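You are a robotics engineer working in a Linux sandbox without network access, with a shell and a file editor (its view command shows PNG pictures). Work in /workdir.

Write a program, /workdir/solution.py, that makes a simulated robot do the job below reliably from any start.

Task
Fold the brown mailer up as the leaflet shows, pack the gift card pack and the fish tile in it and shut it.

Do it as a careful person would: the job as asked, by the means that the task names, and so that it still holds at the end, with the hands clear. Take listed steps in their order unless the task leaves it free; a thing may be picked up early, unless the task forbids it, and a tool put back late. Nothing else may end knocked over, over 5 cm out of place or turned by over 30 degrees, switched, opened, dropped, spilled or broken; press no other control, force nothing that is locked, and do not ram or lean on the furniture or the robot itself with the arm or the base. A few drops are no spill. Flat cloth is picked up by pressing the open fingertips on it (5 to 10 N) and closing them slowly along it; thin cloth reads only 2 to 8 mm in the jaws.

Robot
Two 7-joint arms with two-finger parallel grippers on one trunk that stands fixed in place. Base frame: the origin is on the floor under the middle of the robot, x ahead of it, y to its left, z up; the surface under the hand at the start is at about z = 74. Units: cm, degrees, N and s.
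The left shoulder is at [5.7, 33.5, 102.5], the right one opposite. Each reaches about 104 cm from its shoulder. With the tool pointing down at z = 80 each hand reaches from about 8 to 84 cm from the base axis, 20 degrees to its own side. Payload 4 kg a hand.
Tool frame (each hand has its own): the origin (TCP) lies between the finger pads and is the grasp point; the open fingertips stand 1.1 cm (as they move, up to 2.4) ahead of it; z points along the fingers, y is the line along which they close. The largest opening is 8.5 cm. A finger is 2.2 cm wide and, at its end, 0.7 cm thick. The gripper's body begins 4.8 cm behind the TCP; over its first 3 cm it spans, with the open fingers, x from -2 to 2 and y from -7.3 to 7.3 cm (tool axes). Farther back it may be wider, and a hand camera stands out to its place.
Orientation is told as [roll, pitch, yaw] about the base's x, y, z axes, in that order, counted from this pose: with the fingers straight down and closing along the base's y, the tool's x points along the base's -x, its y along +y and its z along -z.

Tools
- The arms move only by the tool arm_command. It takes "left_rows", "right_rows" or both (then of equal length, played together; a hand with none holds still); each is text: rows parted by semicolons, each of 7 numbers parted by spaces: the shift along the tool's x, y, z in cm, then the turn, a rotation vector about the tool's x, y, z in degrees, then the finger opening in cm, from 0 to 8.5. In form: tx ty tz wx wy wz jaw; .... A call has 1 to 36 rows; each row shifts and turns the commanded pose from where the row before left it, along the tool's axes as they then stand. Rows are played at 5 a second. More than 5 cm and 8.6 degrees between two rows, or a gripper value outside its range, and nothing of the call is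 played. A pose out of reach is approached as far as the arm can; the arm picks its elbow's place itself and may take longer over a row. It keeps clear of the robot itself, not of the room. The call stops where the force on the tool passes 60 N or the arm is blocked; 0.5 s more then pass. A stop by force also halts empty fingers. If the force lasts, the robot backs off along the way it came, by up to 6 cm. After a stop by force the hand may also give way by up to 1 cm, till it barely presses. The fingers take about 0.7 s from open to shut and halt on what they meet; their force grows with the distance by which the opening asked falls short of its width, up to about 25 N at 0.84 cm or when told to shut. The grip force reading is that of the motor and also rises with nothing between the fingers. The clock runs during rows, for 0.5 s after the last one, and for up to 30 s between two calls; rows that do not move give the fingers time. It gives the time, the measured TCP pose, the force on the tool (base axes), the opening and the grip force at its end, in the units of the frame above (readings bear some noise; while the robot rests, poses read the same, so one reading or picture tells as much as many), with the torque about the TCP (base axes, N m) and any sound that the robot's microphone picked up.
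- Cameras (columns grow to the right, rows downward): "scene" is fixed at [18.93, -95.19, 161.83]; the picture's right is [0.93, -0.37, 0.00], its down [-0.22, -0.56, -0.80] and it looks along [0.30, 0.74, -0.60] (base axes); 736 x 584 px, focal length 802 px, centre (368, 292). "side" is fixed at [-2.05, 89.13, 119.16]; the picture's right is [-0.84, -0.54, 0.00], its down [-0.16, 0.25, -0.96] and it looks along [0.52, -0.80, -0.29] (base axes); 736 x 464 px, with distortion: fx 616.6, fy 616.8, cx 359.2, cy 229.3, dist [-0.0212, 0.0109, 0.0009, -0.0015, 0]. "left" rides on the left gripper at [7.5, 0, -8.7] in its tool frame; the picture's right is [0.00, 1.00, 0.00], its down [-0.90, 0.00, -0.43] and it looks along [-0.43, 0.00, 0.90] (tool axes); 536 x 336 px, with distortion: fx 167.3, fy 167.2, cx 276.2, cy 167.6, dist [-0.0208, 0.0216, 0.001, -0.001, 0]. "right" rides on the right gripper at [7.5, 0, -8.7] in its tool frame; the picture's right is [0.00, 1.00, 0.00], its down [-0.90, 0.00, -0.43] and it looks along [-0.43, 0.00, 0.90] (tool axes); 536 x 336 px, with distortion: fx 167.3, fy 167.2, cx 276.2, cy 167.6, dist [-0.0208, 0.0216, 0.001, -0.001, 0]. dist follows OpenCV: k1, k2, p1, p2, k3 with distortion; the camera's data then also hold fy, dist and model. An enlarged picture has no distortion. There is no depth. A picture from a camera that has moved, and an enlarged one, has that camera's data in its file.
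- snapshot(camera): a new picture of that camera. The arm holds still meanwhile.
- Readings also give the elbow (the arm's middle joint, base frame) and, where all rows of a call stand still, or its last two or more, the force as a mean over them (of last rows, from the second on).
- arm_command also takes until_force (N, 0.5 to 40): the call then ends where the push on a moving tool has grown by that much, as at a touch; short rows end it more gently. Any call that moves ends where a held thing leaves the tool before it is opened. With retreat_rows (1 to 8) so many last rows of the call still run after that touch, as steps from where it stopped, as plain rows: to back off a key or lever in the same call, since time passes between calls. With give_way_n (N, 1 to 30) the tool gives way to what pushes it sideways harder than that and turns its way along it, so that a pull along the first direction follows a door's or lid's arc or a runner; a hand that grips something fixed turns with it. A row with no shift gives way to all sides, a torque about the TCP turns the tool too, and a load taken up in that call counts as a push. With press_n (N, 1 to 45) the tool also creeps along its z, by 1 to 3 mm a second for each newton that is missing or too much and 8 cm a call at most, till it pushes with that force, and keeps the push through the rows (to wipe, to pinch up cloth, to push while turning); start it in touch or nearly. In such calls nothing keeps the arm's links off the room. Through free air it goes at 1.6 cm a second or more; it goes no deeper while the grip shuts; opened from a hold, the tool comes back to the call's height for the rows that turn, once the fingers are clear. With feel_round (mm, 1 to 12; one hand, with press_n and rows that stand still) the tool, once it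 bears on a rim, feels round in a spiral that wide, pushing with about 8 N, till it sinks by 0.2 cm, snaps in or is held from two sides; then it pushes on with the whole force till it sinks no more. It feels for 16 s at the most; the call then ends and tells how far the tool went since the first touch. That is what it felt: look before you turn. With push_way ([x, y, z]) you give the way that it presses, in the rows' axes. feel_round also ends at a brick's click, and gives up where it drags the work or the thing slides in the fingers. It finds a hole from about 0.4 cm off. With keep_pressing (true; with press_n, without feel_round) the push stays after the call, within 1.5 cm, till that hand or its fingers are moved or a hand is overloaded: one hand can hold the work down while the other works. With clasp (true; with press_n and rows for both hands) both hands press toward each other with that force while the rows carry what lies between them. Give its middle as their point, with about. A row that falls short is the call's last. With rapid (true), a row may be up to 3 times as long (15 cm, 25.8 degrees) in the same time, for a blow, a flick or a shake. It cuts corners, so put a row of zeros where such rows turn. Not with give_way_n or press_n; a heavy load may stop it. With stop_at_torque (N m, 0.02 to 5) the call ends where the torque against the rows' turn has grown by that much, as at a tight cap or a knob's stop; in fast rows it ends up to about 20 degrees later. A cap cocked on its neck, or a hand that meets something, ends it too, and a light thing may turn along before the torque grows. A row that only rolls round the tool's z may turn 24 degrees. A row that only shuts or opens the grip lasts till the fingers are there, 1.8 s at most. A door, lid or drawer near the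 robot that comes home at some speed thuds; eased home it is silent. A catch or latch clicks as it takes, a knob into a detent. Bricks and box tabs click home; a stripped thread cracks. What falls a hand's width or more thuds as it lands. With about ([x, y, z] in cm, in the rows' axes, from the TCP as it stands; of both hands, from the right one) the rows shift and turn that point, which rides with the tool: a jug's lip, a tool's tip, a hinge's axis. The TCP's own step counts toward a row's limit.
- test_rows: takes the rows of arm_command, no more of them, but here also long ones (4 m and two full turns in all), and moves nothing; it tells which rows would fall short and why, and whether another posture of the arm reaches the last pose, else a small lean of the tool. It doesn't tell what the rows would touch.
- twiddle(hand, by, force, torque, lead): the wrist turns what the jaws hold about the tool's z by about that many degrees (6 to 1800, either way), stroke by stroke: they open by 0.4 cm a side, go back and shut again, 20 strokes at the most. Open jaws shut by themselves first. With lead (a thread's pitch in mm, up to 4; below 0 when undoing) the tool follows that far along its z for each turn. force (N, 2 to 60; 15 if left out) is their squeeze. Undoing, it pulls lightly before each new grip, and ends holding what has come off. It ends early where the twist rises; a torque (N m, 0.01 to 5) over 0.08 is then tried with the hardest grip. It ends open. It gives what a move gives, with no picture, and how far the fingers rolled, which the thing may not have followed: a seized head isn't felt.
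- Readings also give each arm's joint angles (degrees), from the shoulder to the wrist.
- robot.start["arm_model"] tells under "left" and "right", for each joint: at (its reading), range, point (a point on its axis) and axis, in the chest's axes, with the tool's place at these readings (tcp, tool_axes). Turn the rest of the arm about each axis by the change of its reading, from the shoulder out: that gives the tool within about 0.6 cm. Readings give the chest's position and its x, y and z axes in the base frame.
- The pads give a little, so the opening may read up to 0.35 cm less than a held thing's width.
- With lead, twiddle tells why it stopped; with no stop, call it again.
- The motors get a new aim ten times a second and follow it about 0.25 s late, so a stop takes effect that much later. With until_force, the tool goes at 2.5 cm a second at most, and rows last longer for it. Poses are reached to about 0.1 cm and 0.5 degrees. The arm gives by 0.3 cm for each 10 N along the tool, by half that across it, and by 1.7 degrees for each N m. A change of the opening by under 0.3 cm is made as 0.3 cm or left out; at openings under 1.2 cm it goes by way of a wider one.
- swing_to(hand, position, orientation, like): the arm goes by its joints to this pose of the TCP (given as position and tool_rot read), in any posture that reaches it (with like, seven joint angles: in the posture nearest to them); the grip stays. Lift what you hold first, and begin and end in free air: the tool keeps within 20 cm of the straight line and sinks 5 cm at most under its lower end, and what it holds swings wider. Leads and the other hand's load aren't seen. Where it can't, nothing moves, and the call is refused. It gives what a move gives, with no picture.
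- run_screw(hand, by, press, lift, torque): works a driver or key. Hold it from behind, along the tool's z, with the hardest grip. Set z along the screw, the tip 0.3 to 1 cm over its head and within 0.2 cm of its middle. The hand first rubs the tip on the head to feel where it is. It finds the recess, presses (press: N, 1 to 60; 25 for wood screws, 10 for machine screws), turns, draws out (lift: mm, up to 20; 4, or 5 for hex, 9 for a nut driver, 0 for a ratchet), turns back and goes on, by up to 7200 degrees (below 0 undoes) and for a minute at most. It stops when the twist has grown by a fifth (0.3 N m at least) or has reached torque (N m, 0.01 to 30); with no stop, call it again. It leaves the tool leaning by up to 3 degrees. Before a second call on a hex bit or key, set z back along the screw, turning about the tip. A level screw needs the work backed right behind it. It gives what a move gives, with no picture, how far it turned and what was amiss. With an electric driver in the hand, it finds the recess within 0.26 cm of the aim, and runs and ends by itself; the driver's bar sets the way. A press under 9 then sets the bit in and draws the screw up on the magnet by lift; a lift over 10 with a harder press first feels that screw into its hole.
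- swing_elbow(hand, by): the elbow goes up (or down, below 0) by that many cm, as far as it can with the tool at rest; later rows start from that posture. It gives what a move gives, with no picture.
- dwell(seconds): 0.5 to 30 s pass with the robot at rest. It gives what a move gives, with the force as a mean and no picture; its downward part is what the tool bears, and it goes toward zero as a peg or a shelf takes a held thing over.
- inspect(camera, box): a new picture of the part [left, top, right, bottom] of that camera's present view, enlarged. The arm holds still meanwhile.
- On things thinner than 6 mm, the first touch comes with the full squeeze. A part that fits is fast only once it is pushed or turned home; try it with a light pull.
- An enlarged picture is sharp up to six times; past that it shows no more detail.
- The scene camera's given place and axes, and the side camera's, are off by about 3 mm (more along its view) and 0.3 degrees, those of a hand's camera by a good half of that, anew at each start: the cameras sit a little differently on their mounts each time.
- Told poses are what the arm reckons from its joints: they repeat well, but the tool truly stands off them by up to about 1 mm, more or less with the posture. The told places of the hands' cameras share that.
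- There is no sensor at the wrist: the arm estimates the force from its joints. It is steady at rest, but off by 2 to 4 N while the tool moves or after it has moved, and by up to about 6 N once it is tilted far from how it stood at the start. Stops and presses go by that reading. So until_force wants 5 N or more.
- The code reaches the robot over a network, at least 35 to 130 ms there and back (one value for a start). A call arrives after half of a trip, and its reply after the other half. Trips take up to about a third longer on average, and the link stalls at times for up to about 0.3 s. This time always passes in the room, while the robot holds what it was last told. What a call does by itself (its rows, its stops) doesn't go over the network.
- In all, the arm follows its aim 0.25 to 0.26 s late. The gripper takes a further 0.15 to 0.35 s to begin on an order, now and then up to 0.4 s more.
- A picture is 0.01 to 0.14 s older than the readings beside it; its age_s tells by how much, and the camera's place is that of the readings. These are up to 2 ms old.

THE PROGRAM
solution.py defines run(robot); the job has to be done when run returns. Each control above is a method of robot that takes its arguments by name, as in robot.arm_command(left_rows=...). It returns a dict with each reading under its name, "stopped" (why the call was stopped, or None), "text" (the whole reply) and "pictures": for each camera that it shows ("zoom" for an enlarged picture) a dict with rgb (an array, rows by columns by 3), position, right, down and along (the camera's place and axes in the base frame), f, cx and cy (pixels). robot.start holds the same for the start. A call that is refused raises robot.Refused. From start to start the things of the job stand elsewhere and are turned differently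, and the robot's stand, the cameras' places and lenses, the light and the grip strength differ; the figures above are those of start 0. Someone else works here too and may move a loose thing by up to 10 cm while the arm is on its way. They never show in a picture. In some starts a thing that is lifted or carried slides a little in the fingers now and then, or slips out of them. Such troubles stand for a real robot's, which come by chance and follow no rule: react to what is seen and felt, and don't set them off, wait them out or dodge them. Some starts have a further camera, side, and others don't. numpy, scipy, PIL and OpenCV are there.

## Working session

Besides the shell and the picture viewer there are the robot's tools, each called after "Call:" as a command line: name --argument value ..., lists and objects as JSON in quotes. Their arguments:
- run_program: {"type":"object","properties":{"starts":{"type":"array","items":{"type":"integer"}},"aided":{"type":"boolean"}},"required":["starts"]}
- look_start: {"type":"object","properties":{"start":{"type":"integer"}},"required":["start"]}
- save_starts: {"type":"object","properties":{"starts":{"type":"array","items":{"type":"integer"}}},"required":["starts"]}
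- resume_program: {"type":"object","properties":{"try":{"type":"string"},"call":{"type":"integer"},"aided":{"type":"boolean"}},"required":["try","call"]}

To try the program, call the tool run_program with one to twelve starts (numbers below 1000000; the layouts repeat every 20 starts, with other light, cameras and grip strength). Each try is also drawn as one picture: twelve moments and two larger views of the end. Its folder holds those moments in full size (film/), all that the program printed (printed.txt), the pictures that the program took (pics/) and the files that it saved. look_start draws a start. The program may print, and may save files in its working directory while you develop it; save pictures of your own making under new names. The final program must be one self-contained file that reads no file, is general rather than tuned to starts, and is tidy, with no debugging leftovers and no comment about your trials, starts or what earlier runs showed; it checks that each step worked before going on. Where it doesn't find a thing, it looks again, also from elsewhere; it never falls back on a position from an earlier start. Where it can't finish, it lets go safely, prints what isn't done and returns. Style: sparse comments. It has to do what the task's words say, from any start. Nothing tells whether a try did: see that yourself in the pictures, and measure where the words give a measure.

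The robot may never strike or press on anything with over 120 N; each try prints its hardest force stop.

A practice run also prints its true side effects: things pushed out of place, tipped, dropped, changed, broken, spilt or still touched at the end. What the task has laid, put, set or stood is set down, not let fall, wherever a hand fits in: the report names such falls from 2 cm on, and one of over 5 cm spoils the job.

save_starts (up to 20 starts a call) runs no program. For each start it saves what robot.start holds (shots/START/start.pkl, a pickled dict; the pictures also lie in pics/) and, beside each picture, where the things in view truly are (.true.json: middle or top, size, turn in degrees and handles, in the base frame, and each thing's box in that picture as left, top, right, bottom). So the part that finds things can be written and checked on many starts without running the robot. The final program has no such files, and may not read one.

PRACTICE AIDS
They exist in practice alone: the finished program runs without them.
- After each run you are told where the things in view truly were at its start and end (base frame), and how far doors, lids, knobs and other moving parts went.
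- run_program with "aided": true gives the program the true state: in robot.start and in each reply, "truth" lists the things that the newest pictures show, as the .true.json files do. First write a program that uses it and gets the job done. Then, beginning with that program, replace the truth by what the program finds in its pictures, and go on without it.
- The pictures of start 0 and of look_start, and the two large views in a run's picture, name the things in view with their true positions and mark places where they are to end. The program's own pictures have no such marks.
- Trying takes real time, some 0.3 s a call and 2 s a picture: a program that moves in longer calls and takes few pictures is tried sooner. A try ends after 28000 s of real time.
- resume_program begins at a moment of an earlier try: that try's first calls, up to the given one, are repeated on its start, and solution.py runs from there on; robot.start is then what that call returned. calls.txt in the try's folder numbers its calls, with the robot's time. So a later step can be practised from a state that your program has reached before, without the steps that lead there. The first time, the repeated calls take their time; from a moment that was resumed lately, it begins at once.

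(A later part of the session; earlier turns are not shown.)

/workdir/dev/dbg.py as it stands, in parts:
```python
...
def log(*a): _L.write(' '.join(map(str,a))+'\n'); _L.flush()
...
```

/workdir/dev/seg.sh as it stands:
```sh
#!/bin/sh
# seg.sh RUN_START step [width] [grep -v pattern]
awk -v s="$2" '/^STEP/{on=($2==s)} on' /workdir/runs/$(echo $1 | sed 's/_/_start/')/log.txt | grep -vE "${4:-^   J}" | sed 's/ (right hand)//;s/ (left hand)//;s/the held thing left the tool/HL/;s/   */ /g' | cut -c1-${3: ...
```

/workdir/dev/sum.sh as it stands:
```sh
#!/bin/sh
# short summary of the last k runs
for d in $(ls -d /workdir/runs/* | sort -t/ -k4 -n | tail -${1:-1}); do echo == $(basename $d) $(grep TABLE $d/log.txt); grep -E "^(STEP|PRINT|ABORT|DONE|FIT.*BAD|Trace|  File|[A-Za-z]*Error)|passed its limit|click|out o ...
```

Call:
run_program --starts '[120,125,130,135]' --aided true

```text
start 120: the program ran to its end; ended at 813 s after 397 calls; force stops 0; side effects: none; picture: runs/081_start120/film.png
truly, at the start (base frame, cm): brown mailer middle [49.1, -5.5, 74.1], turned -32.0 degrees; gift card pack middle [70.9, -26.1, 74.8], turned 165.0 degrees; brown mailer inside top [49.4, -5.2, 74.3], turned -32.0 degrees; fish tile middle [73.5, 25.4, 74.8], turned 180.0 degrees; brown mailer right front ear middle [54.7, -19.7, 74.1], turned to -0.0 degrees (shut 90.0, open 0.0); brown mailer front wall middle [44.3, -13.3, 74.1], turned to 0.0 degrees (shut 90.0, open 0.0); brown mailer left lid wing middle [49.5, 15.9, 74.1], turned to 0.0 degrees (shut 90.0, open 0.0); brown mailer right outer wall middle [60.1, -12.3, 74.1], turned to 0.0 degrees (shut 90.0, open 0.0); brown mailer right wall top middle [63.0, -14.1, 74.1], turned to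 0.0 degrees (shut 90.0, open 0.0); brown mailer tuck flap middle [63.4, 17.3, 74.1], turned to -0.0 degrees (shut 90.0, open 0.0); brown mailer left back ear middle [43.6, 8.7, 74.1], turned to 0.0 degrees (shut 90.0, open 0.0); brown mailer right inner wall middle [65.8, -15.9, 74.1], turned to 0.0 degrees (shut 90.0, open 0.0); brown mailer lid middle [58.8, 10.0, 74.1], turned to -0.0 degrees (shut 90.0, open 0.0); brown mailer back wall middle [54.0, 2.3, 74.1], turned to -0.0 degrees (shut 90.0, open 0.0); brown mailer left front ear middle [34.0, -6.7, 74.1], turned to -0.0 degrees (shut 90.0, open 0.0); brown mailer right back ear middle [64.3, -4.3, 74.1], turned to 0.0 degrees (shut 90.0, open 0.0)
truly, at the end (base frame, cm): brown mailer middle [40.0, -0.3, 74.1], turned -95.0 degrees; gift card pack middle [39.8, -4.2, 75.1], turned -95.0 degrees; brown mailer inside top [40.4, -0.3, 74.3], turned -95.0 degrees; fish tile middle [40.6, 3.3, 75.1], turned 84.0 degrees; brown mailer left wall top middle [40.9, 9.2, 80.3], turned to 89.1 degrees (shut 90.0, open 0.0); brown mailer right wall top middle [39.1, -9.8, 80.2], turned to 90.7 degrees (shut 90.0, open 0.0); brown mailer left outer wall middle [40.9, 9.5, 77.2], turned to 89.5 degrees (shut 90.0, open 0.0); brown mailer left lid wing middle [40.8, 8.1, 77.8], turned to 96.5 degrees (shut 90.0, open 0.0); brown mailer right back ear middle [42.4, -10.1, 77.0], turned to 89.6 degrees (shut 90.0, open 0.0); brown mailer right lid wing middle [39.2, -8.8, 77.8], turned to 94.0 degrees (shut 90.0, open 0.0); brown mailer left inner wall middle [40.8, 8.8, 77.3], turned to 90.2 degrees (shut 90.0, open 0.0); brown mailer right outer wall middle [39.1, -10.1, 77.2], turned to 89.6 degrees (shut 90.0, open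 0.0); brown mailer left back ear middle [44.2, 8.9, 77.0], turned to 89.6 degrees (shut 90.0, open 0.0); brown mailer right inner wall middle [39.2, -9.4, 77.2], turned to 88.6 degrees (shut 90.0, open 0.0); brown mailer left front ear middle [37.4, 9.5, 77.1], turned to 89.5 degrees (shut 90.0, open 0.0); brown mailer right front ear middle [35.7, -9.4, 77.1], turned to 89.5 degrees (shut 90.0, open 0.0)
truly, parts that move: brown mailer right front ear turns from 90 (shut) to 0 (open) degrees: -0 at the start, -17.8 to 146.1 on the way, 89.5 at the end; brown mailer front wall turns from 90 (shut) to 0 (open) degrees: 0 at the start, 0 to 144.3 on the way, 89.2 at the end; brown mailer left lid wing turns from 90 (shut) to 0 (open) degrees: 0 at the start, 0 to 165.3 on the way, 96.5 at the end; brown mailer right outer wall turns from 90 (shut) to 0 (open) degrees: 0 at the start, -0.1 to 90.4 on the way, 89.6 at the end; brown mailer right wall top turns from 90 (shut) to 0 (open) degrees: 0 at the start, -3.1 to 91.4 on the way, 90.7 at the end; brown mailer tuck flap turns from 90 (shut) to 0 (open) degrees: -0 at the start, -0 to 115.1 on the way, 88.6 at the end; brown mailer left back ear turns from 90 (shut) to 0 (open) degrees: 0 at the start, -32.1 to 145.2 on the way, 89.6 at the end; brown mailer right inner wall turns from 90 (shut) to 0 (open) degrees: 0 at the start, 0 to 131.9 on the way, 88.6 at the end

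start 125: the program ran to its end; ended at 841 s after 423 calls; force stops 0; side effects: none; picture: runs/081_start125/film.png
truly, at the start (base frame, cm): brown mailer middle [37.6, 3.8, 74.1], turned -100.0 degrees; gift card pack middle [51.9, -24.8, 74.8], turned 130.0 degrees; brown mailer inside top [38.0, 3.8, 74.3], turned -100.0 degrees; fish tile middle [63.5, 27.3, 74.8], turned 140.0 degrees; brown mailer left back ear middle [48.6, 14.4, 74.1], turned to 0.0 degrees (shut 90.0, open 0.0); brown mailer left inner wall middle [40.9, 23.2, 74.1], turned to 0.0 degrees (shut 90.0, open 0.0); brown mailer left wall top middle [40.3, 19.9, 74.1], turned to 0.0 degrees (shut 90.0, open 0.0); brown mailer left outer wall middle [39.7, 16.5, 74.1], turned to 0.0 degrees (shut 90.0, open 0.0); brown mailer left lid wing middle [57.5, 11.6, 74.1], turned to 0.0 degrees (shut 90.0, open 0.0); brown mailer right back ear middle [44.5, -9.8, 74.1], turned to 0.0 degrees (shut 90.0, open 0.0); brown mailer right inner wall middle [34.3, -15.5, 74.1], turned to 0.0 degrees (shut 90.0, open 0.0); brown mailer right wall top middle [34.9, -12.2, 74.1], turned to 0.0 degrees (shut 90.0, open 0.0); brown mailer right outer wall middle [35.5, -8.9, 74.1], turned to 0.0 degrees (shut 90.0, open 0.0); brown mailer back wall middle [46.7, 2.3, 74.1], turned to -0.0 degrees (shut 90.0, open 0.0); brown mailer right lid wing middle [53.9, -10.0, 74.1], turned to 0.0 degrees (shut 90.0, open 0.0); brown mailer left front ear middle [30.7, 17.4, 74.1], turned to -0.0 degrees (shut 90.0, open 0.0)
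truly, at the end (base frame, cm): brown mailer middle [39.0, 0.2, 74.1], turned -93.0 degrees; gift card pack middle [38.7, -3.6, 75.1], turned -93.0 degrees; brown mailer inside top [39.4, 0.2, 74.3], turned -93.0 degrees; fish tile middle [39.2, 3.9, 75.1], turned 86.0 degrees; brown mailer left wall top middle [39.6, 9.7, 80.2], turned to 90.5 degrees (shut 90.0, open 0.0); brown mailer right wall top middle [38.5, -9.3, 80.2], turned to 93.8 degrees (shut 90.0, open 0.0); brown mailer left lid wing middle [39.5, 8.6, 77.9], turned to 95.7 degrees (shut 90.0, open 0.0); brown mailer left outer wall middle [39.6, 10.0, 77.2], turned to 89.6 degrees (shut 90.0, open 0.0); brown mailer right lid wing middle [38.5, -8.3, 77.9], turned to 94.7 degrees (shut 90.0, open 0.0); brown mailer right back ear middle [41.8, -9.5, 77.0], turned to 89.6 degrees (shut 90.0, open 0.0); brown mailer right outer wall middle [38.5, -9.7, 77.2], turned to 89.6 degrees (shut 90.0, open 0.0); brown mailer left back ear middle [42.9, 9.5, 77.0], turned to 89.6 degrees (shut 90.0, open 0.0); brown mailer left inner wall middle [39.5, 9.3, 77.2], turned to 88.9 degrees (shut 90.0, open 0.0); brown mailer right inner wall middle [38.5, -8.9, 77.2], turned to 85.6 degrees (shut 90.0, open 0.0); brown mailer left front ear middle [36.1, 9.9, 77.1], turned to 89.5 degrees (shut 90.0, open 0.0); brown mailer right front ear middle [35.0, -9.1, 77.1], turned to 89.5 degrees (shut 90.0, open 0.0)
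truly, parts that move: brown mailer left back ear turns from 90 (shut) to 0 (open) degrees: 0 at the start, -29.4 to 144.7 on the way, 89.6 at the end; brown mailer left inner wall turns from 90 (shut) to 0 (open) degrees: 0 at the start, 0 to 133.2 on the way, 88.9 at the end; brown mailer left wall top turns from 90 (shut) to 0 (open) degrees: 0 at the start, -3.4 to 93 on the way, 90.5 at the end; brown mailer left outer wall turns from 90 (shut) to 0 (open) degrees: 0 at the start, 0 to 90.5 on the way, 89.6 at the end; brown mailer left lid wing turns from 90 (shut) to 0 (open) degrees: 0 at the start, 0 to 163.7 on the way, 95.7 at the end; brown mailer right back ear turns from 90 (shut) to 0 (open) degrees: 0 at the start, -29.4 to 142.6 on the way, 89.6 at the end; brown mailer right inner wall turns from 90 (shut) to 0 (open) degrees: 0 at the start, 0 to 127.5 on the way, 85.6 at the end; brown mailer right wall top turns from 90 (shut) to 0 (open) degrees: 0 at the start, -3 to 94.9 on the way, 93.8 at the end

start 130: the program ran to its end; ended at 722 s after 365 calls; force stops 0; side effects: none; picture: runs/081_start130/film.png
truly, at the start (base frame, cm): brown mailer middle [39.4, 12.2, 74.1], turned -115.0 degrees; gift card pack middle [56.5, -20.9, 74.8], turned -65.0 degrees; brown mailer inside top [39.8, 12.0, 74.3], turned -115.0 degrees; fish tile middle [54.5, 42.7, 74.8], turned 126.0 degrees; brown mailer right lid wing middle [51.5, -5.5, 74.1], turned to 0.0 degrees (shut 90.0, open 0.0); brown mailer left inner wall middle [47.7, 30.0, 74.1], turned to 0.0 degrees (shut 90.0, open 0.0); brown mailer left wall top middle [46.3, 27.0, 74.1], turned to 0.0 degrees (shut 90.0, open 0.0); brown mailer right back ear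 middle [42.5, -2.7, 74.1], turned to 0.0 degrees (shut 90.0, open 0.0); brown mailer left outer wall middle [44.9, 23.9, 74.1], turned to 0.0 degrees (shut 90.0, open 0.0); brown mailer lid middle [56.0, 4.5, 74.1], turned to -0.0 degrees (shut 90.0, open 0.0); brown mailer tuck flap middle [63.9, 0.9, 74.1], turned to -0.0 degrees (shut 90.0, open 0.0); brown mailer left front ear middle [36.3, 27.1, 74.1], turned to -0.0 degrees (shut 90.0, open 0.0); brown mailer left back ear middle [52.8, 19.5, 74.1], turned to 0.0 degrees (shut 90.0, open 0.0); brown mailer back wall middle [47.8, 8.3, 74.1], turned to -0.0 degrees (shut 90.0, open 0.0); brown mailer right wall top middle [32.6, -2.6, 74.1], turned to 0.0 degrees (shut 90.0, open 0.0); brown mailer right outer wall middle [34.0, 0.5, 74.1], turned to 0.0 degrees (shut 90.0, open 0.0)
truly, at the end (base frame, cm): brown mailer middle [39.3, 0.1, 74.1], turned -97.0 degrees; gift card pack middle [38.8, -3.7, 75.1], turned -97.0 degrees; brown mailer inside top [39.7, 0.0, 74.3], turned -97.0 degrees; fish tile middle [39.8, 3.7, 75.1], turned 82.0 degrees; brown mailer left wall top middle [40.5, 9.5, 80.3], turned to 89.8 degrees (shut 90.0, open 0.0); brown mailer right wall top middle [38.1, -9.4, 80.2], turned to 92.1 degrees (shut 90.0, open 0.0); brown mailer right back ear middle [41.5, -9.8, 77.0], turned to 89.6 degrees (shut 90.0, open 0.0); brown mailer left lid wing middle [40.4, 8.6, 77.8], turned to 93.7 degrees (shut 90.0, open 0.0); brown mailer left outer wall middle [40.5, 9.9, 77.2], turned to 89.5 degrees (shut 90.0, open 0.0); brown mailer right lid wing middle [38.3, -8.3, 77.8], turned to 96.3 degrees (shut 90.0, open 0.0); brown mailer right outer wall middle [38.1, -9.7, 77.2], turned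 to 89.6 degrees (shut 90.0, open 0.0); brown mailer left inner wall middle [40.4, 9.2, 77.3], turned to 89.5 degrees (shut 90.0, open 0.0); brown mailer left back ear middle [43.8, 9.1, 77.0], turned to 89.6 degrees (shut 90.0, open 0.0); brown mailer right inner wall middle [38.2, -9.0, 77.2], turned to 87.2 degrees (shut 90.0, open 0.0); brown mailer left front ear middle [37.1, 10.0, 77.1], turned to 89.5 degrees (shut 90.0, open 0.0); brown mailer right front ear middle [34.7, -8.9, 77.1], turned to 89.5 degrees (shut 90.0, open 0.0)
truly, parts that move: brown mailer right lid wing turns from 90 (shut) to 0 (open) degrees: 0 at the start, 0 to 165.7 on the way, 96.3 at the end; brown mailer left inner wall turns from 90 (shut) to 0 (open) degrees: 0 at the start, 0 to 132.4 on the way, 89.5 at the end; brown mailer left wall top turns from 90 (shut) to 0 (open) degrees: 0 at the start, -3.3 to 92.4 on the way, 89.8 at the end; brown mailer right back ear turns from 90 (shut) to 0 (open) degrees: 0 at the start, -37.2 to 145.2 on the way, 89.6 at the end; brown mailer left outer wall turns from 90 (shut) to 0 (open) degrees: 0 at the start, -0.1 to 90.5 on the way, 89.5 at the end; brown mailer lid turns from 90 (shut) to 0 (open) degrees: -0 at the start, -50.1 to 90.8 on the way, 90.8 at the end; brown mailer tuck flap turns from 90 (shut) to 0 (open) degrees: -0 at the start, -0 to 115.4 on the way, 88.8 at the end; brown mailer left front ear turns from 90 (shut) to 0 (open) degrees: -0 at the start, -19.2 to 154.9 on the way, 89.5 at the end

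start 135: the program ran to its end; ended at 777 s after 387 calls; force stops 0; side effects: none; picture: runs/081_start135/film.png
truly, at the start (base frame, cm): brown mailer middle [32.7, 4.7, 74.1], turned -118.0 degrees; gift card pack middle [61.1, -25.3, 74.8], turned -162.0 degrees; brown mailer inside top [33.1, 4.5, 74.3], turned -118.0 degrees; fish tile middle [53.5, 29.4, 74.8], turned -87.0 degrees; brown mailer left inner wall middle [42.0, 22.0, 74.1], turned to 0.0 degrees (shut 90.0, open 0.0); brown mailer left wall top middle [40.4, 19.1, 74.1], turned to 0.0 degrees (shut 90.0, open 0.0); brown mailer left back ear middle [46.5, 11.2, 74.1], turned to 0.0 degrees (shut 90.0, open 0.0); brown mailer left outer wall middle [38.8, 16.1, 74.1], turned to 0.0 degrees (shut 90.0, open 0.0); brown mailer left lid wing middle [54.1, 5.7, 74.1], turned to 0.0 degrees (shut 90.0, open 0.0); brown mailer left front ear middle [30.5, 19.8, 74.1], turned to -0.0 degrees (shut 90.0, open 0.0); brown mailer right lid wing middle [43.8, -13.6, 74.1], turned to 0.0 degrees (shut 90.0, open 0.0); brown mailer back wall middle [40.9, 0.4, 74.1], turned to -0.0 degrees (shut 90.0, open 0.0); brown mailer tuck flap middle [56.5, -8.0, 74.1], turned to -0.0 degrees (shut 90.0, open 0.0); brown mailer lid middle [48.8, -3.9, 74.1], turned to -0.0 degrees (shut 90.0, open 0.0); brown mailer right back ear middle [35.0, -10.4, 74.1], turned to 0.0 degrees (shut 90.0, open 0.0); brown mailer front wall middle [24.6, 9.0, 74.1], turned to 0.0 degrees (shut 90.0, open 0.0)
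truly, at the end (base frame, cm): brown mailer middle [40.4, -0.1, 74.1], turned -93.0 degrees; gift card pack middle [40.1, -3.7, 75.1], turned -93.0 degrees; brown mailer inside top [40.8, -0.1, 74.3], turned -93.0 degrees; fish tile middle [40.7, 3.7, 75.1], turned -94.0 degrees; brown mailer left wall top middle [41.0, 9.4, 80.3], turned to 89.6 degrees (shut 90.0, open 0.0); brown mailer right wall top middle [39.9, -9.6, 80.2], turned to 91.9 degrees (shut 90.0, open 0.0); brown mailer left lid wing middle [40.9, 8.5, 77.8], turned to 93.3 degrees (shut 90.0, open 0.0); brown mailer right back ear middle [43.2, -9.8, 77.0], turned to 89.6 degrees (shut 90.0, open 0.0); brown mailer right lid wing middle [39.9, -8.5, 77.8], turned to 96.2 degrees (shut 90.0, open 0.0); brown mailer left outer wall middle [41.0, 9.7, 77.2], turned to 89.5 degrees (shut 90.0, open 0.0); brown mailer right outer wall middle [39.9, -9.9, 77.2], turned to 89.6 degrees (shut 90.0, open 0.0); brown mailer left back ear middle [44.3, 9.2, 77.0], turned to 89.6 degrees (shut 90.0, open 0.0); brown mailer left inner wall middle [40.9, 9.0, 77.3], turned to 89.7 degrees (shut 90.0, open 0.0); brown mailer right inner wall middle [39.9, -9.2, 77.2], turned to 87.4 degrees (shut 90.0, open 0.0); brown mailer left front ear middle [37.5, 9.6, 77.1], turned to 89.5 degrees (shut 90.0, open 0.0); brown mailer right front ear middle [36.5, -9.4, 77.1], turned to 89.5 degrees (shut 90.0, open 0.0)
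truly, parts that move: brown mailer left inner wall turns from 90 (shut) to 0 (open) degrees: 0 at the start, 0 to 133.5 on the way, 89.7 at the end; brown mailer left wall top turns from 90 (shut) to 0 (open) degrees: 0 at the start, -3.3 to 92.9 on the way, 89.6 at the end; brown mailer left back ear turns from 90 (shut) to 0 (open) degrees: 0 at the start, -33.8 to 142.4 on the way, 89.6 at the end; brown mailer left outer wall turns from 90 (shut) to 0 (open) degrees: 0 at the start, -0.1 to 90.5 on the way, 89.5 at the end; brown mailer left lid wing turns from 90 (shut) to 0 (open) degrees: 0 at the start, 0 to 159.6 on the way, 93.3 at the end; brown mailer left front ear turns from 90 (shut) to 0 (open) degrees: -0 at the start, -19.3 to 150.2 on the way, 89.5 at the end; brown mailer right lid wing turns from 90 (shut) to 0 (open) degrees: 0 at the start, 0 to 164.7 on the way, 96.2 at the end; brown mailer back wall turns from 90 (shut) to 0 (open) degrees: -0 at the start, -0.1 to 148.4 on the way, 91.2 at the end
```

```bash
cd /workdir && sh dev/sum.sh 4
```

```text
== 081_start120 TABLE z 73.99 edge 25.5 foot 77.0
S 0@9 1@22 2@46 3@82 4@110 5@127 c172:21N 6@186 c263:20N 7@274 8@288 9@302 10@314 11@336 12@357 13@374
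DONE t=813
== 081_start125 TABLE z 73.98 edge 21.0 foot 69.5
S 0@9 1@35 2@58 3@94 4@122 5@139 c229 6@240 c275:4N 7@291 8@316 9@330 10@342 11@363 12@384 13@400
DONE t=840
== 081_start130 TABLE z 73.95 edge 26.0 foot 73.5
S 0@9 1@35 2@59 3@95 4@123 5@140 c185:38N 6@196 c233:30N 7@244 8@258 9@272 10@284 11@305 12@326 13@342
DONE t=722
== 081_start135 TABLE z 73.98 edge 20.5 foot 72.5
S 0@9 1@49 2@73 3@110 4@138 5@155 c196:1N 6@211 c252 7@266 8@280 9@294 10@306 11@327 12@348 13@364
DONE t=776
```

View /workdir/runs/081_start120/film.png

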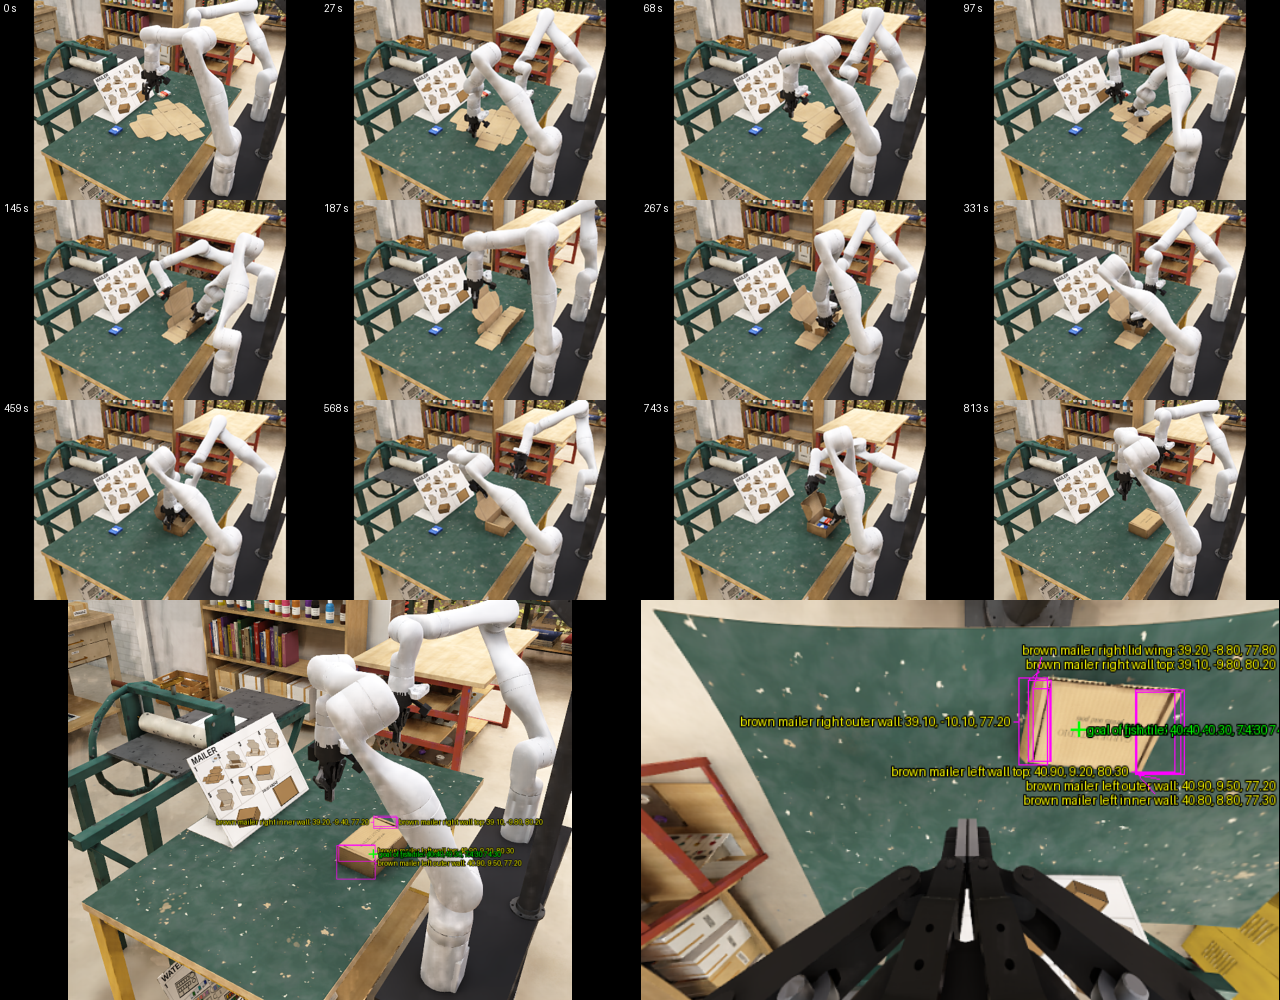

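```bash
cd /workdir && sh dev/seg.sh 081_start125 5 170 | grep -E "press_ridge|bear|FIT|roll_side" | cut -c1-165 | head -70
```

```text
awk: fatal: cannot open file `/workdir/runs/081_startstart125/log.txt' for reading: No such file or directory
```

```bash
cd /workdir && sh dev/seg.sh 081_125 5 170 | grep -E "press_ridge|bear|FIT|roll_side" | cut -c1-150 | head -75; cat dev/lk.py
```

```text
#145 bear:253 l(43.2 4.0 74.42)F(-5 7 33) | 43.1 0.1 -89.7
#155 bear:253 l(43.3 4.0 74.43)F(-3 5 29) | 43.1 0.1 -89.7
#162 bear:253 l(45.1 9.5 75.53)F(-2 0 7)o0.29 | 43.4 0.0 -90.0 back=87
#163 bear:253 l(45.0 9.5 75.23)F(-3 2 7)o0.29 | 43.4 0.0 -90.0 back=90
#164 bear:253 l(45.1 9.5 75.07)F(-4 2 12)o0.29 | 43.4 0.0 -90.0 back=92
#166 roll_side:1108 r(45.7 -20.3 80.14)F(0 -2 -2)o6.03 | 43.5 0.1 -90.0 beR=88 oR=46
#167 roll_side:1109 r(45.7 -11.3 80.96)F(0 -3 -1)o6.03 | 43.5 0.1 -90.0 oR=87 iR=25
#168 roll_side:1110 r(45.7 -8.3 80.05)F(1 -3 0)o6.08 | 43.4 0.3 -90.6 feR=90 beR=90 oR=90 rR=11 iR=51
#169 roll_side:1111 r(45.8 -9.0 76.57)F(2 1 1)o1.85 | 43.3 0.1 -90.9 rR=37 iR=128
#170 roll_side:1113 r(45.8 -9.1 76.62)F(2 1 -1)o1.64 | 43.4 0.1 -90.6 rR=42 iR=125
#171 press_ridge:1118 r(45.9 -9.1 76.63)F(3 -1 -1)o1.56 STOP 3: HL | 43.4 0.1 -90.3 rR=45
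#172 press_ridge:1118 r(46.1 -9.3 76.90)F(2 -1 1)o1.51 | 43.6 -0.1 -89.1 rR=47
#173 press_ridge:1119 r(46.0 -9.4 76.77)F(2 -2 -2)o1.04 | 43.6 0.1 -89.4 rR=55 iR=122
#174 press_ridge:1121 r(46.0 -9.5 75.42)F(4 -3 -1)o1.04 STOP 5: HL | 43.6 0.0 -88.8
#175 bear:253 r(45.9 -9.5 75.26)F(3 -4 2)o1.04 STOP 2: HL | 43.6 0.0 -88.8 rR=66 iR=113
#176 bear:253 r(46.0 -9.4 75.22)F(0 -7 16)o1.04 | 43.6 0.0 -88.8
#177 press_ridge:1124 | 43.6 0.0 -88.8 rR=68 iR=111
#178 bear:253 r(46.0 -9.4 75.15)F(-2 -8 25)o1.04 | 43.6 0.0 -88.8
#179 press_ridge:1124 | 43.6 0.0 -88.8
#180 press_ridge:1128 l(45.1 9.6 75.20)F(1 1 -0)o2.99 | 43.6 0.0 -88.5 beL=82 iR=109
#181 bear:253 r(46.0 -9.4 75.11)F(-1 -8 34)o1.04 | 43.6 0.0 -88.5
#182 press_ridge:1124 | 43.6 0.0 -88.5
#183 bear:253 r(46.0 -9.4 75.09)F(1 -6 20)o1.09 | 43.6 0.1 -88.5
#184 bear:253 r(46.0 -9.4 75.10)F(2 -6 16)o1.09 | 43.6 0.1 -88.5
#185 press_ridge:1124 | 43.6 0.1 -88.3
#186 bear:253 r(46.0 -9.3 75.09)F(-0 -8 30)o1.09 | 43.6 0.1 -88.2
#187 bear:253 r(46.0 -9.4 75.08)F(-2 -10 38)o1.09 | 43.6 0.1 -88.2
#188 press_ridge:1124 | 43.6 0.1 -88.2
#189 bear:253 r(46.1 -9.3 75.07)F(-2 -11 42)o1.09 | 43.6 0.1 -88.2
#190 press_ridge:1124 | 43.6 0.1 -88.2 rR=70
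#191 bear:253 r(46.1 -9.3 75.07)F(-1 -9 31)o1.09 | 43.6 0.1 -88.2
#192 bear:253 r(46.1 -9.3 75.08)F(2 -6 17)o1.09 | 43.6 0.1 -88.2
#193 press_ridge:1124 | 43.6 0.1 -88.3
#194 bear:253 r(46.1 -9.3 75.08)F(-0 -8 33)o1.09 | 43.6 0.1 -88.3
#195 bear:253 r(46.1 -9.3 75.07)F(-1 -9 40)o1.09 | 43.6 0.1 -88.3
#196 press_ridge:1124 | 43.6 0.1 -88.3
#197 press_ridge:1130 | 43.6 0.2 -88.3
#198 press_ridge:1131 r(46.1 -9.1 75.67)F(3 -4 -1)o1.12 | 43.8 0.3 -88.8 tilt2 rR=67 iR=111
#199 press_ridge:1132 r(46.2 -9.2 75.61)F(3 -2 -2)o2.55 | 43.9 -0.2 -89.1 back=84 rR=56 iR=108
FIT@205 mailer ok m 0.01 (41.4 -1.5 -96.5) err 0.09 -0.10 0.5 oR=54/52 rR=39/38 iR=88/72 front=83/83 back=78/80 lid=-21/-24 tuck=22/23
#211 bear:253 l(41.9 2.4 74.43)F(-4 5 25) | 41.3 -1.4 -97.0
#215 bear:253 l(44.5 7.6 75.86)F(-2 2 11)o0.31 | 41.6 -1.5 -97.0 back=92 beL=91
#217 roll_side:1108 r(41.6 -22.0 80.06)F(0 -0 -2)o6.08 | 41.6 -1.5 -96.7 tilt1 beR=88 oR=50
#218 roll_side:1109 r(42.6 -13.1 80.93)F(0 -3 -1)o6.08 | 41.7 -1.5 -96.7 tilt1 oR=52
#219 roll_side:1110 r(42.9 -10.1 79.90)F(-0 -4 -0)o6.08 | 41.6 -1.4 -97.0 oR=83
#220 roll_side:1111 r(42.8 -10.9 76.43)F(2 -2 1)o1.51 | 41.5 -1.4 -97.3 feR=90 beR=90 oR=90 rR=56 iR=115
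#221 roll_side:1113 r(42.9 -10.9 76.51)F(2 -2 -2)o1.51 | 41.6 -1.4 -97.0 tilt1
#222 press_ridge:1118 r(43.2 -11.0 76.67)F(2 -3 -2)o1.48 | 41.7 -1.5 -96.7 tilt1
#223 press_ridge:1119 r(43.1 -11.1 76.70)F(2 -4 -2)o1.09 | 41.6 -1.4 -96.7 tilt1 rR=58 iR=119
#224 press_ridge:1121 r(43.2 -11.2 75.66)F(2 -2 -0)o0.96 STOP 4: HL | 41.6 -1.4 -96.7
#225 bear:253 r(43.2 -11.2 75.38)F(2 -2 13)o0.91 | 41.6 -1.4 -96.7 rR=62
#226 bear:253 r(43.1 -11.2 75.33)F(2 -2 17)o0.91 | 41.6 -1.4 -96.7 rR=65 iR=115
#227 press_ridge:1124 | 41.6 -1.4 -96.7 rR=68 iR=112
#228 bear:253 r(43.1 -11.2 75.19)F(0 -2 27)o0.91 | 41.6 -1.4 -96.7 rR=75 iR=105
#229 press_ridge:1124 ['heard: click, click'] | 41.6 -1.4 -96.7 rR=83 iR=98
#230 bear:253 r(43.1 -11.2 75.01)F(-1 -3 36)o0.96 | 41.6 -1.4 -96.7 rR=90 iR=90
#231 bear:253 r(43.1 -11.2 74.98)F(-1 -2 39)o0.91 | 41.6 -1.4 -96.7 rR=92 iR=88
#232 press_ridge:1130 | 41.6 -1.4 -96.7
#233 press_ridge:1131 r(43.1 -11.2 75.46)F(5 -4 -4)o0.96 | 41.7 -1.5 -97.0 tilt1
#234 press_ridge:1132 r(43.1 -11.3 75.60)F(3 -3 -2)o2.52 | 41.7 -1.5 -96.1 back=90
FIT@240 mailer ok m 0.01 (41.8 -1.6 -96.3) err 0.11 -0.12 -0.3 lid=-23/-24 tuck=22/23
import re,sys,glob
for f in sorted(sum((glob.glob('/workdir/runs/%03d_*/log.txt'%int(a)) for a in sys.argv[1:]),[])):
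    st={}; on=False; out=[]; n=0; mx=0; done=False; fit=''
    for l in open(f):
        if l.startswith('STEP'): on=l.split()[1]=='5'
        if l.startswith('FIT') and ' mailer ' in l and not out: fit=re.search(r'err \S+ \S+ \S+',l)[0]
        if not l.startswith('#'): continue
        tail=l.split('|')[-1]
        for k,v in re.findall(r'(\w+)=(-?\d+)',tail): st[k]=int(v)
        t=re.search(r'tilt(\d+)',tail); st['t']=t[1] if t else 0
        if not on or done: continue
        fn=l.split()[1].split(':')[0]
        S=lambda:'b%s f%s r%s i%s t%s'%tuple(st.get(k) for k in('back','front','rR','iR','t'))
        if fn=='right_back_wall':
            n+=1
            if n in(2,4): out.append('b%s'%st.get('back'))
        if fn=='press_ridge' and not any(o.startswith('P') for o in out): out.append('P '+S()); c0=int(l.split()[0][1:])
        if 'click' in l: out.append('| '+last+' | click+%d '%(int(l.split()[0][1:])-c0)+S()); done=True
        last=S()
    print(f.split('/')[-2],fit,*out)
```

```bash
cd /workdir && for d in runs/07[2-6]_* runs/081_*; do python3 - $d <<'E'
import sys,re
d=sys.argv[1]; step=None; n={}; 
for l in open(d+'/log.txt'):
    if l.startswith('STEP'): step=int(l.split()[1])
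    if l.startswith('FIT') and ' mailer ' in l: n[step]=n.get(step,0)+1
ex={k:v for k,v in n.items() if v>1 and k is not None and k not in(0,3,13)}
print(d.split('/')[1][:3]+d[-4:],ex,end=' ; ')
E
done; echo; sh dev/seg.sh 081_120 6 170 | grep -E "press_ridge|bear|FIT|roll_side" | cut -c1-150 | sed -n '3,22p;36,52p'
```

```text
072t100 {6: 2, 10: 3} ; 072t103 {5: 2, 6: 2} ; 072t104 {6: 2} ; 072t115 {9: 2} ; 072t118 {2: 3} ; 073t105 {} ; 073t106 {5: 2, 12: 2} ; 073t107 {} ; 073t108 {2: 20, 7: 2, 9: 2} ; 074t108 {} ; 074t109 {} ; 074t110 {5: 6} ; 074t111 {5: 2} ; 075t110 {} ; 076t112 {4: 2} ; 076t113 {} ; 076t114 {} ; 076t116 {4: 2, 10: 2} ; 076t117 {} ; 076t119 {1: 2} ; 081t120 {6: 2} ; 081t125 {5: 2, 7: 2} ; 081t130 {} ; 081t135 {} ; 
#203 bear:253 r(44.1 -3.5 74.44)F(-4 2 30) | 43.8 -0.1 -90.9
#207 roll_side:1108 l(46.4 20.5 80.21)F(-0 1 -0)o6.03 | 43.9 -0.1 -91.2 oL=47 rL=1
#208 roll_side:1109 l(46.3 11.5 81.04)F(1 2 -1)o6.03 | 43.9 -0.1 -91.2 beL=89 oL=84 rL=3 iL=28
#209 roll_side:1110 l(46.3 8.5 80.06)F(1 1 1)o6.08 | 43.9 -0.1 -91.2 feL=90 oL=90 rL=10 iL=50
#210 roll_side:1111 l(46.2 8.9 76.55)F(-1 -7 1)o1.92 | 43.9 -0.1 -91.2 rL=30 iL=133
#211 roll_side:1113 l(46.2 8.9 76.60)F(1 -7 -0)o1.79 | 43.9 -0.1 -91.2 rL=33 iL=131
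#212 press_ridge:1118 l(46.7 9.1 77.12)F(1 1 0)o1.64 STOP 7: HL | 44.0 0.0 -91.5 rL=40 iL=128
#213 bear:253 r(44.1 -3.4 74.45)F(-4 -4 17) | 44.0 0.0 -91.5
#214 bear:253 r(44.1 -3.4 74.43)F(-6 -6 26) | 44.0 0.0 -91.5
#215 press_ridge:1118 l(46.6 9.1 76.95)F(1 -0 4)o1.64 | 44.0 0.0 -91.5
#216 press_ridge:1119 l(46.6 9.3 76.84)F(4 -2 0)o1.33 | 44.0 0.0 -91.2 rL=47 iL=126
#217 press_ridge:1121 l(46.6 9.4 75.56)F(1 1 7)o1.17 | 44.0 0.0 -91.2 rL=54 iL=123
#218 bear:253 l(46.6 9.4 75.47)F(-1 2 18)o1.12 | 44.0 0.0 -91.2 rL=56 iL=121
#219 press_ridge:1124 | 44.0 0.0 -91.2 rL=58
#220 bear:253 l(46.6 9.4 75.29)F(-3 6 27)o1.12 | 44.0 0.0 -91.2 rL=70 iL=108
#221 press_ridge:1124 | 44.0 0.0 -91.2
#222 bear:253 l(46.6 9.4 75.25)F(-4 8 38)o1.09 | 44.0 0.0 -91.2
#223 press_ridge:1124 | 44.0 0.0 -91.2
#224 bear:253 l(46.6 9.4 75.24)F(-0 4 24)o1.12 | 44.0 0.0 -91.2
#225 bear:253 l(46.6 9.4 75.25)F(-0 4 16)o1.12 | 44.0 0.0 -91.2
#239 press_ridge:1131 l(46.4 9.4 75.58)F(1 1 -1)o0.91 STOP 2: HL | 44.0 -0.1 -91.2 rL=63 iL=117
#240 bear:253 r(44.2 -3.4 74.43)F(-4 -3 19) | 44.1 0.0 -91.2
#241 bear:253 r(44.2 -3.4 74.45)F(-5 -4 26) | 44.1 0.0 -91.2
#242 press_ridge:1132 l(46.5 9.4 75.60)F(1 0 -1)o2.52 | 44.1 0.0 -91.2 rL=58 iL=113
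FIT@247 mailer ok m 0.02 (44.0 0.0 -91.1) err -0.02 0.02 -0.2 oL=53/52 rL=49/40 iL=68/75 lid=-25/-24 tuck=22/23
#253 bear:253 r(44.1 -3.4 74.44)F(-3 2 24) | 44.1 0.0 -91.0
#254 roll_side:1108 l(47.0 20.5 80.20)F(0 0 -1)o6.03 | 44.1 0.0 -91.2
#255 roll_side:1109 l(46.7 11.6 80.98)F(0 1 -1)o6.03 | 44.1 0.0 -91.2
#256 roll_side:1110 l(46.7 8.5 79.97)F(1 0 2)o6.08 | 44.1 0.0 -91.5 feL=89 beL=89 oL=81
#257 roll_side:1111 l(46.7 9.1 76.50)F(1 -0 2)o1.56 | 44.1 0.0 -91.5 oL=90 rL=54 iL=116
#258 roll_side:1113 l(46.7 9.3 76.59)F(-0 -2 -0)o1.56 | 44.1 0.0 -91.5 iL=118
#259 press_ridge:1118 l(47.0 9.3 76.78)F(1 -0 1)o1.56 | 44.2 0.0 -91.5 rL=56
#260 press_ridge:1119 l(47.0 9.4 76.78)F(1 -0 0)o1.04 | 44.2 0.0 -91.5 iL=121
#261 press_ridge:1121 l(47.0 9.4 75.42)F(-0 1 7)o0.99 | 44.2 0.0 -91.5 rL=60 iL=119
#262 bear:253 l(47.0 9.4 75.24)F(-3 2 13)o0.99 | 44.2 0.0 -91.5 rL=77 iL=102
#263 bear:253 l(47.0 9.4 75.17)F(-4 3 20)o0.99 ['heard: click, click'] | 44.2 0.0 -91.5 rL=81 iL=98
#264 press_ridge:1124 | 44.2 0.0 -91.5
```

```bash
cd /workdir && ls; ls dev; find . -iname "*leaf*" | head
```

```text
dev
pics
runs
shots
solution.py
src
start0
b.py
cf.py
cstat.py
dbg.py
e1.py
e2.py
e3.py
e4.py
e5.py
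e6.py
ev.py
geom.py
last.sh
lib0.py
lk.py
mk.sh
mock.py
mont.py
over.py
rect.py
rf.py
rf2.py
rl.py
s1.py
s2.py
s3.py
s4.py
s5.py
s6.py
s7.py
see.sh
seg.sh
sum.sh
t1.py
top.py
vt.py
./runs/002_start6/leaf2.png
./runs/002_start6/leaf.png
./runs/002_start6/leaf1.png
./runs/002_start6/leaf4.png
./runs/002_start6/leaf3.png
```

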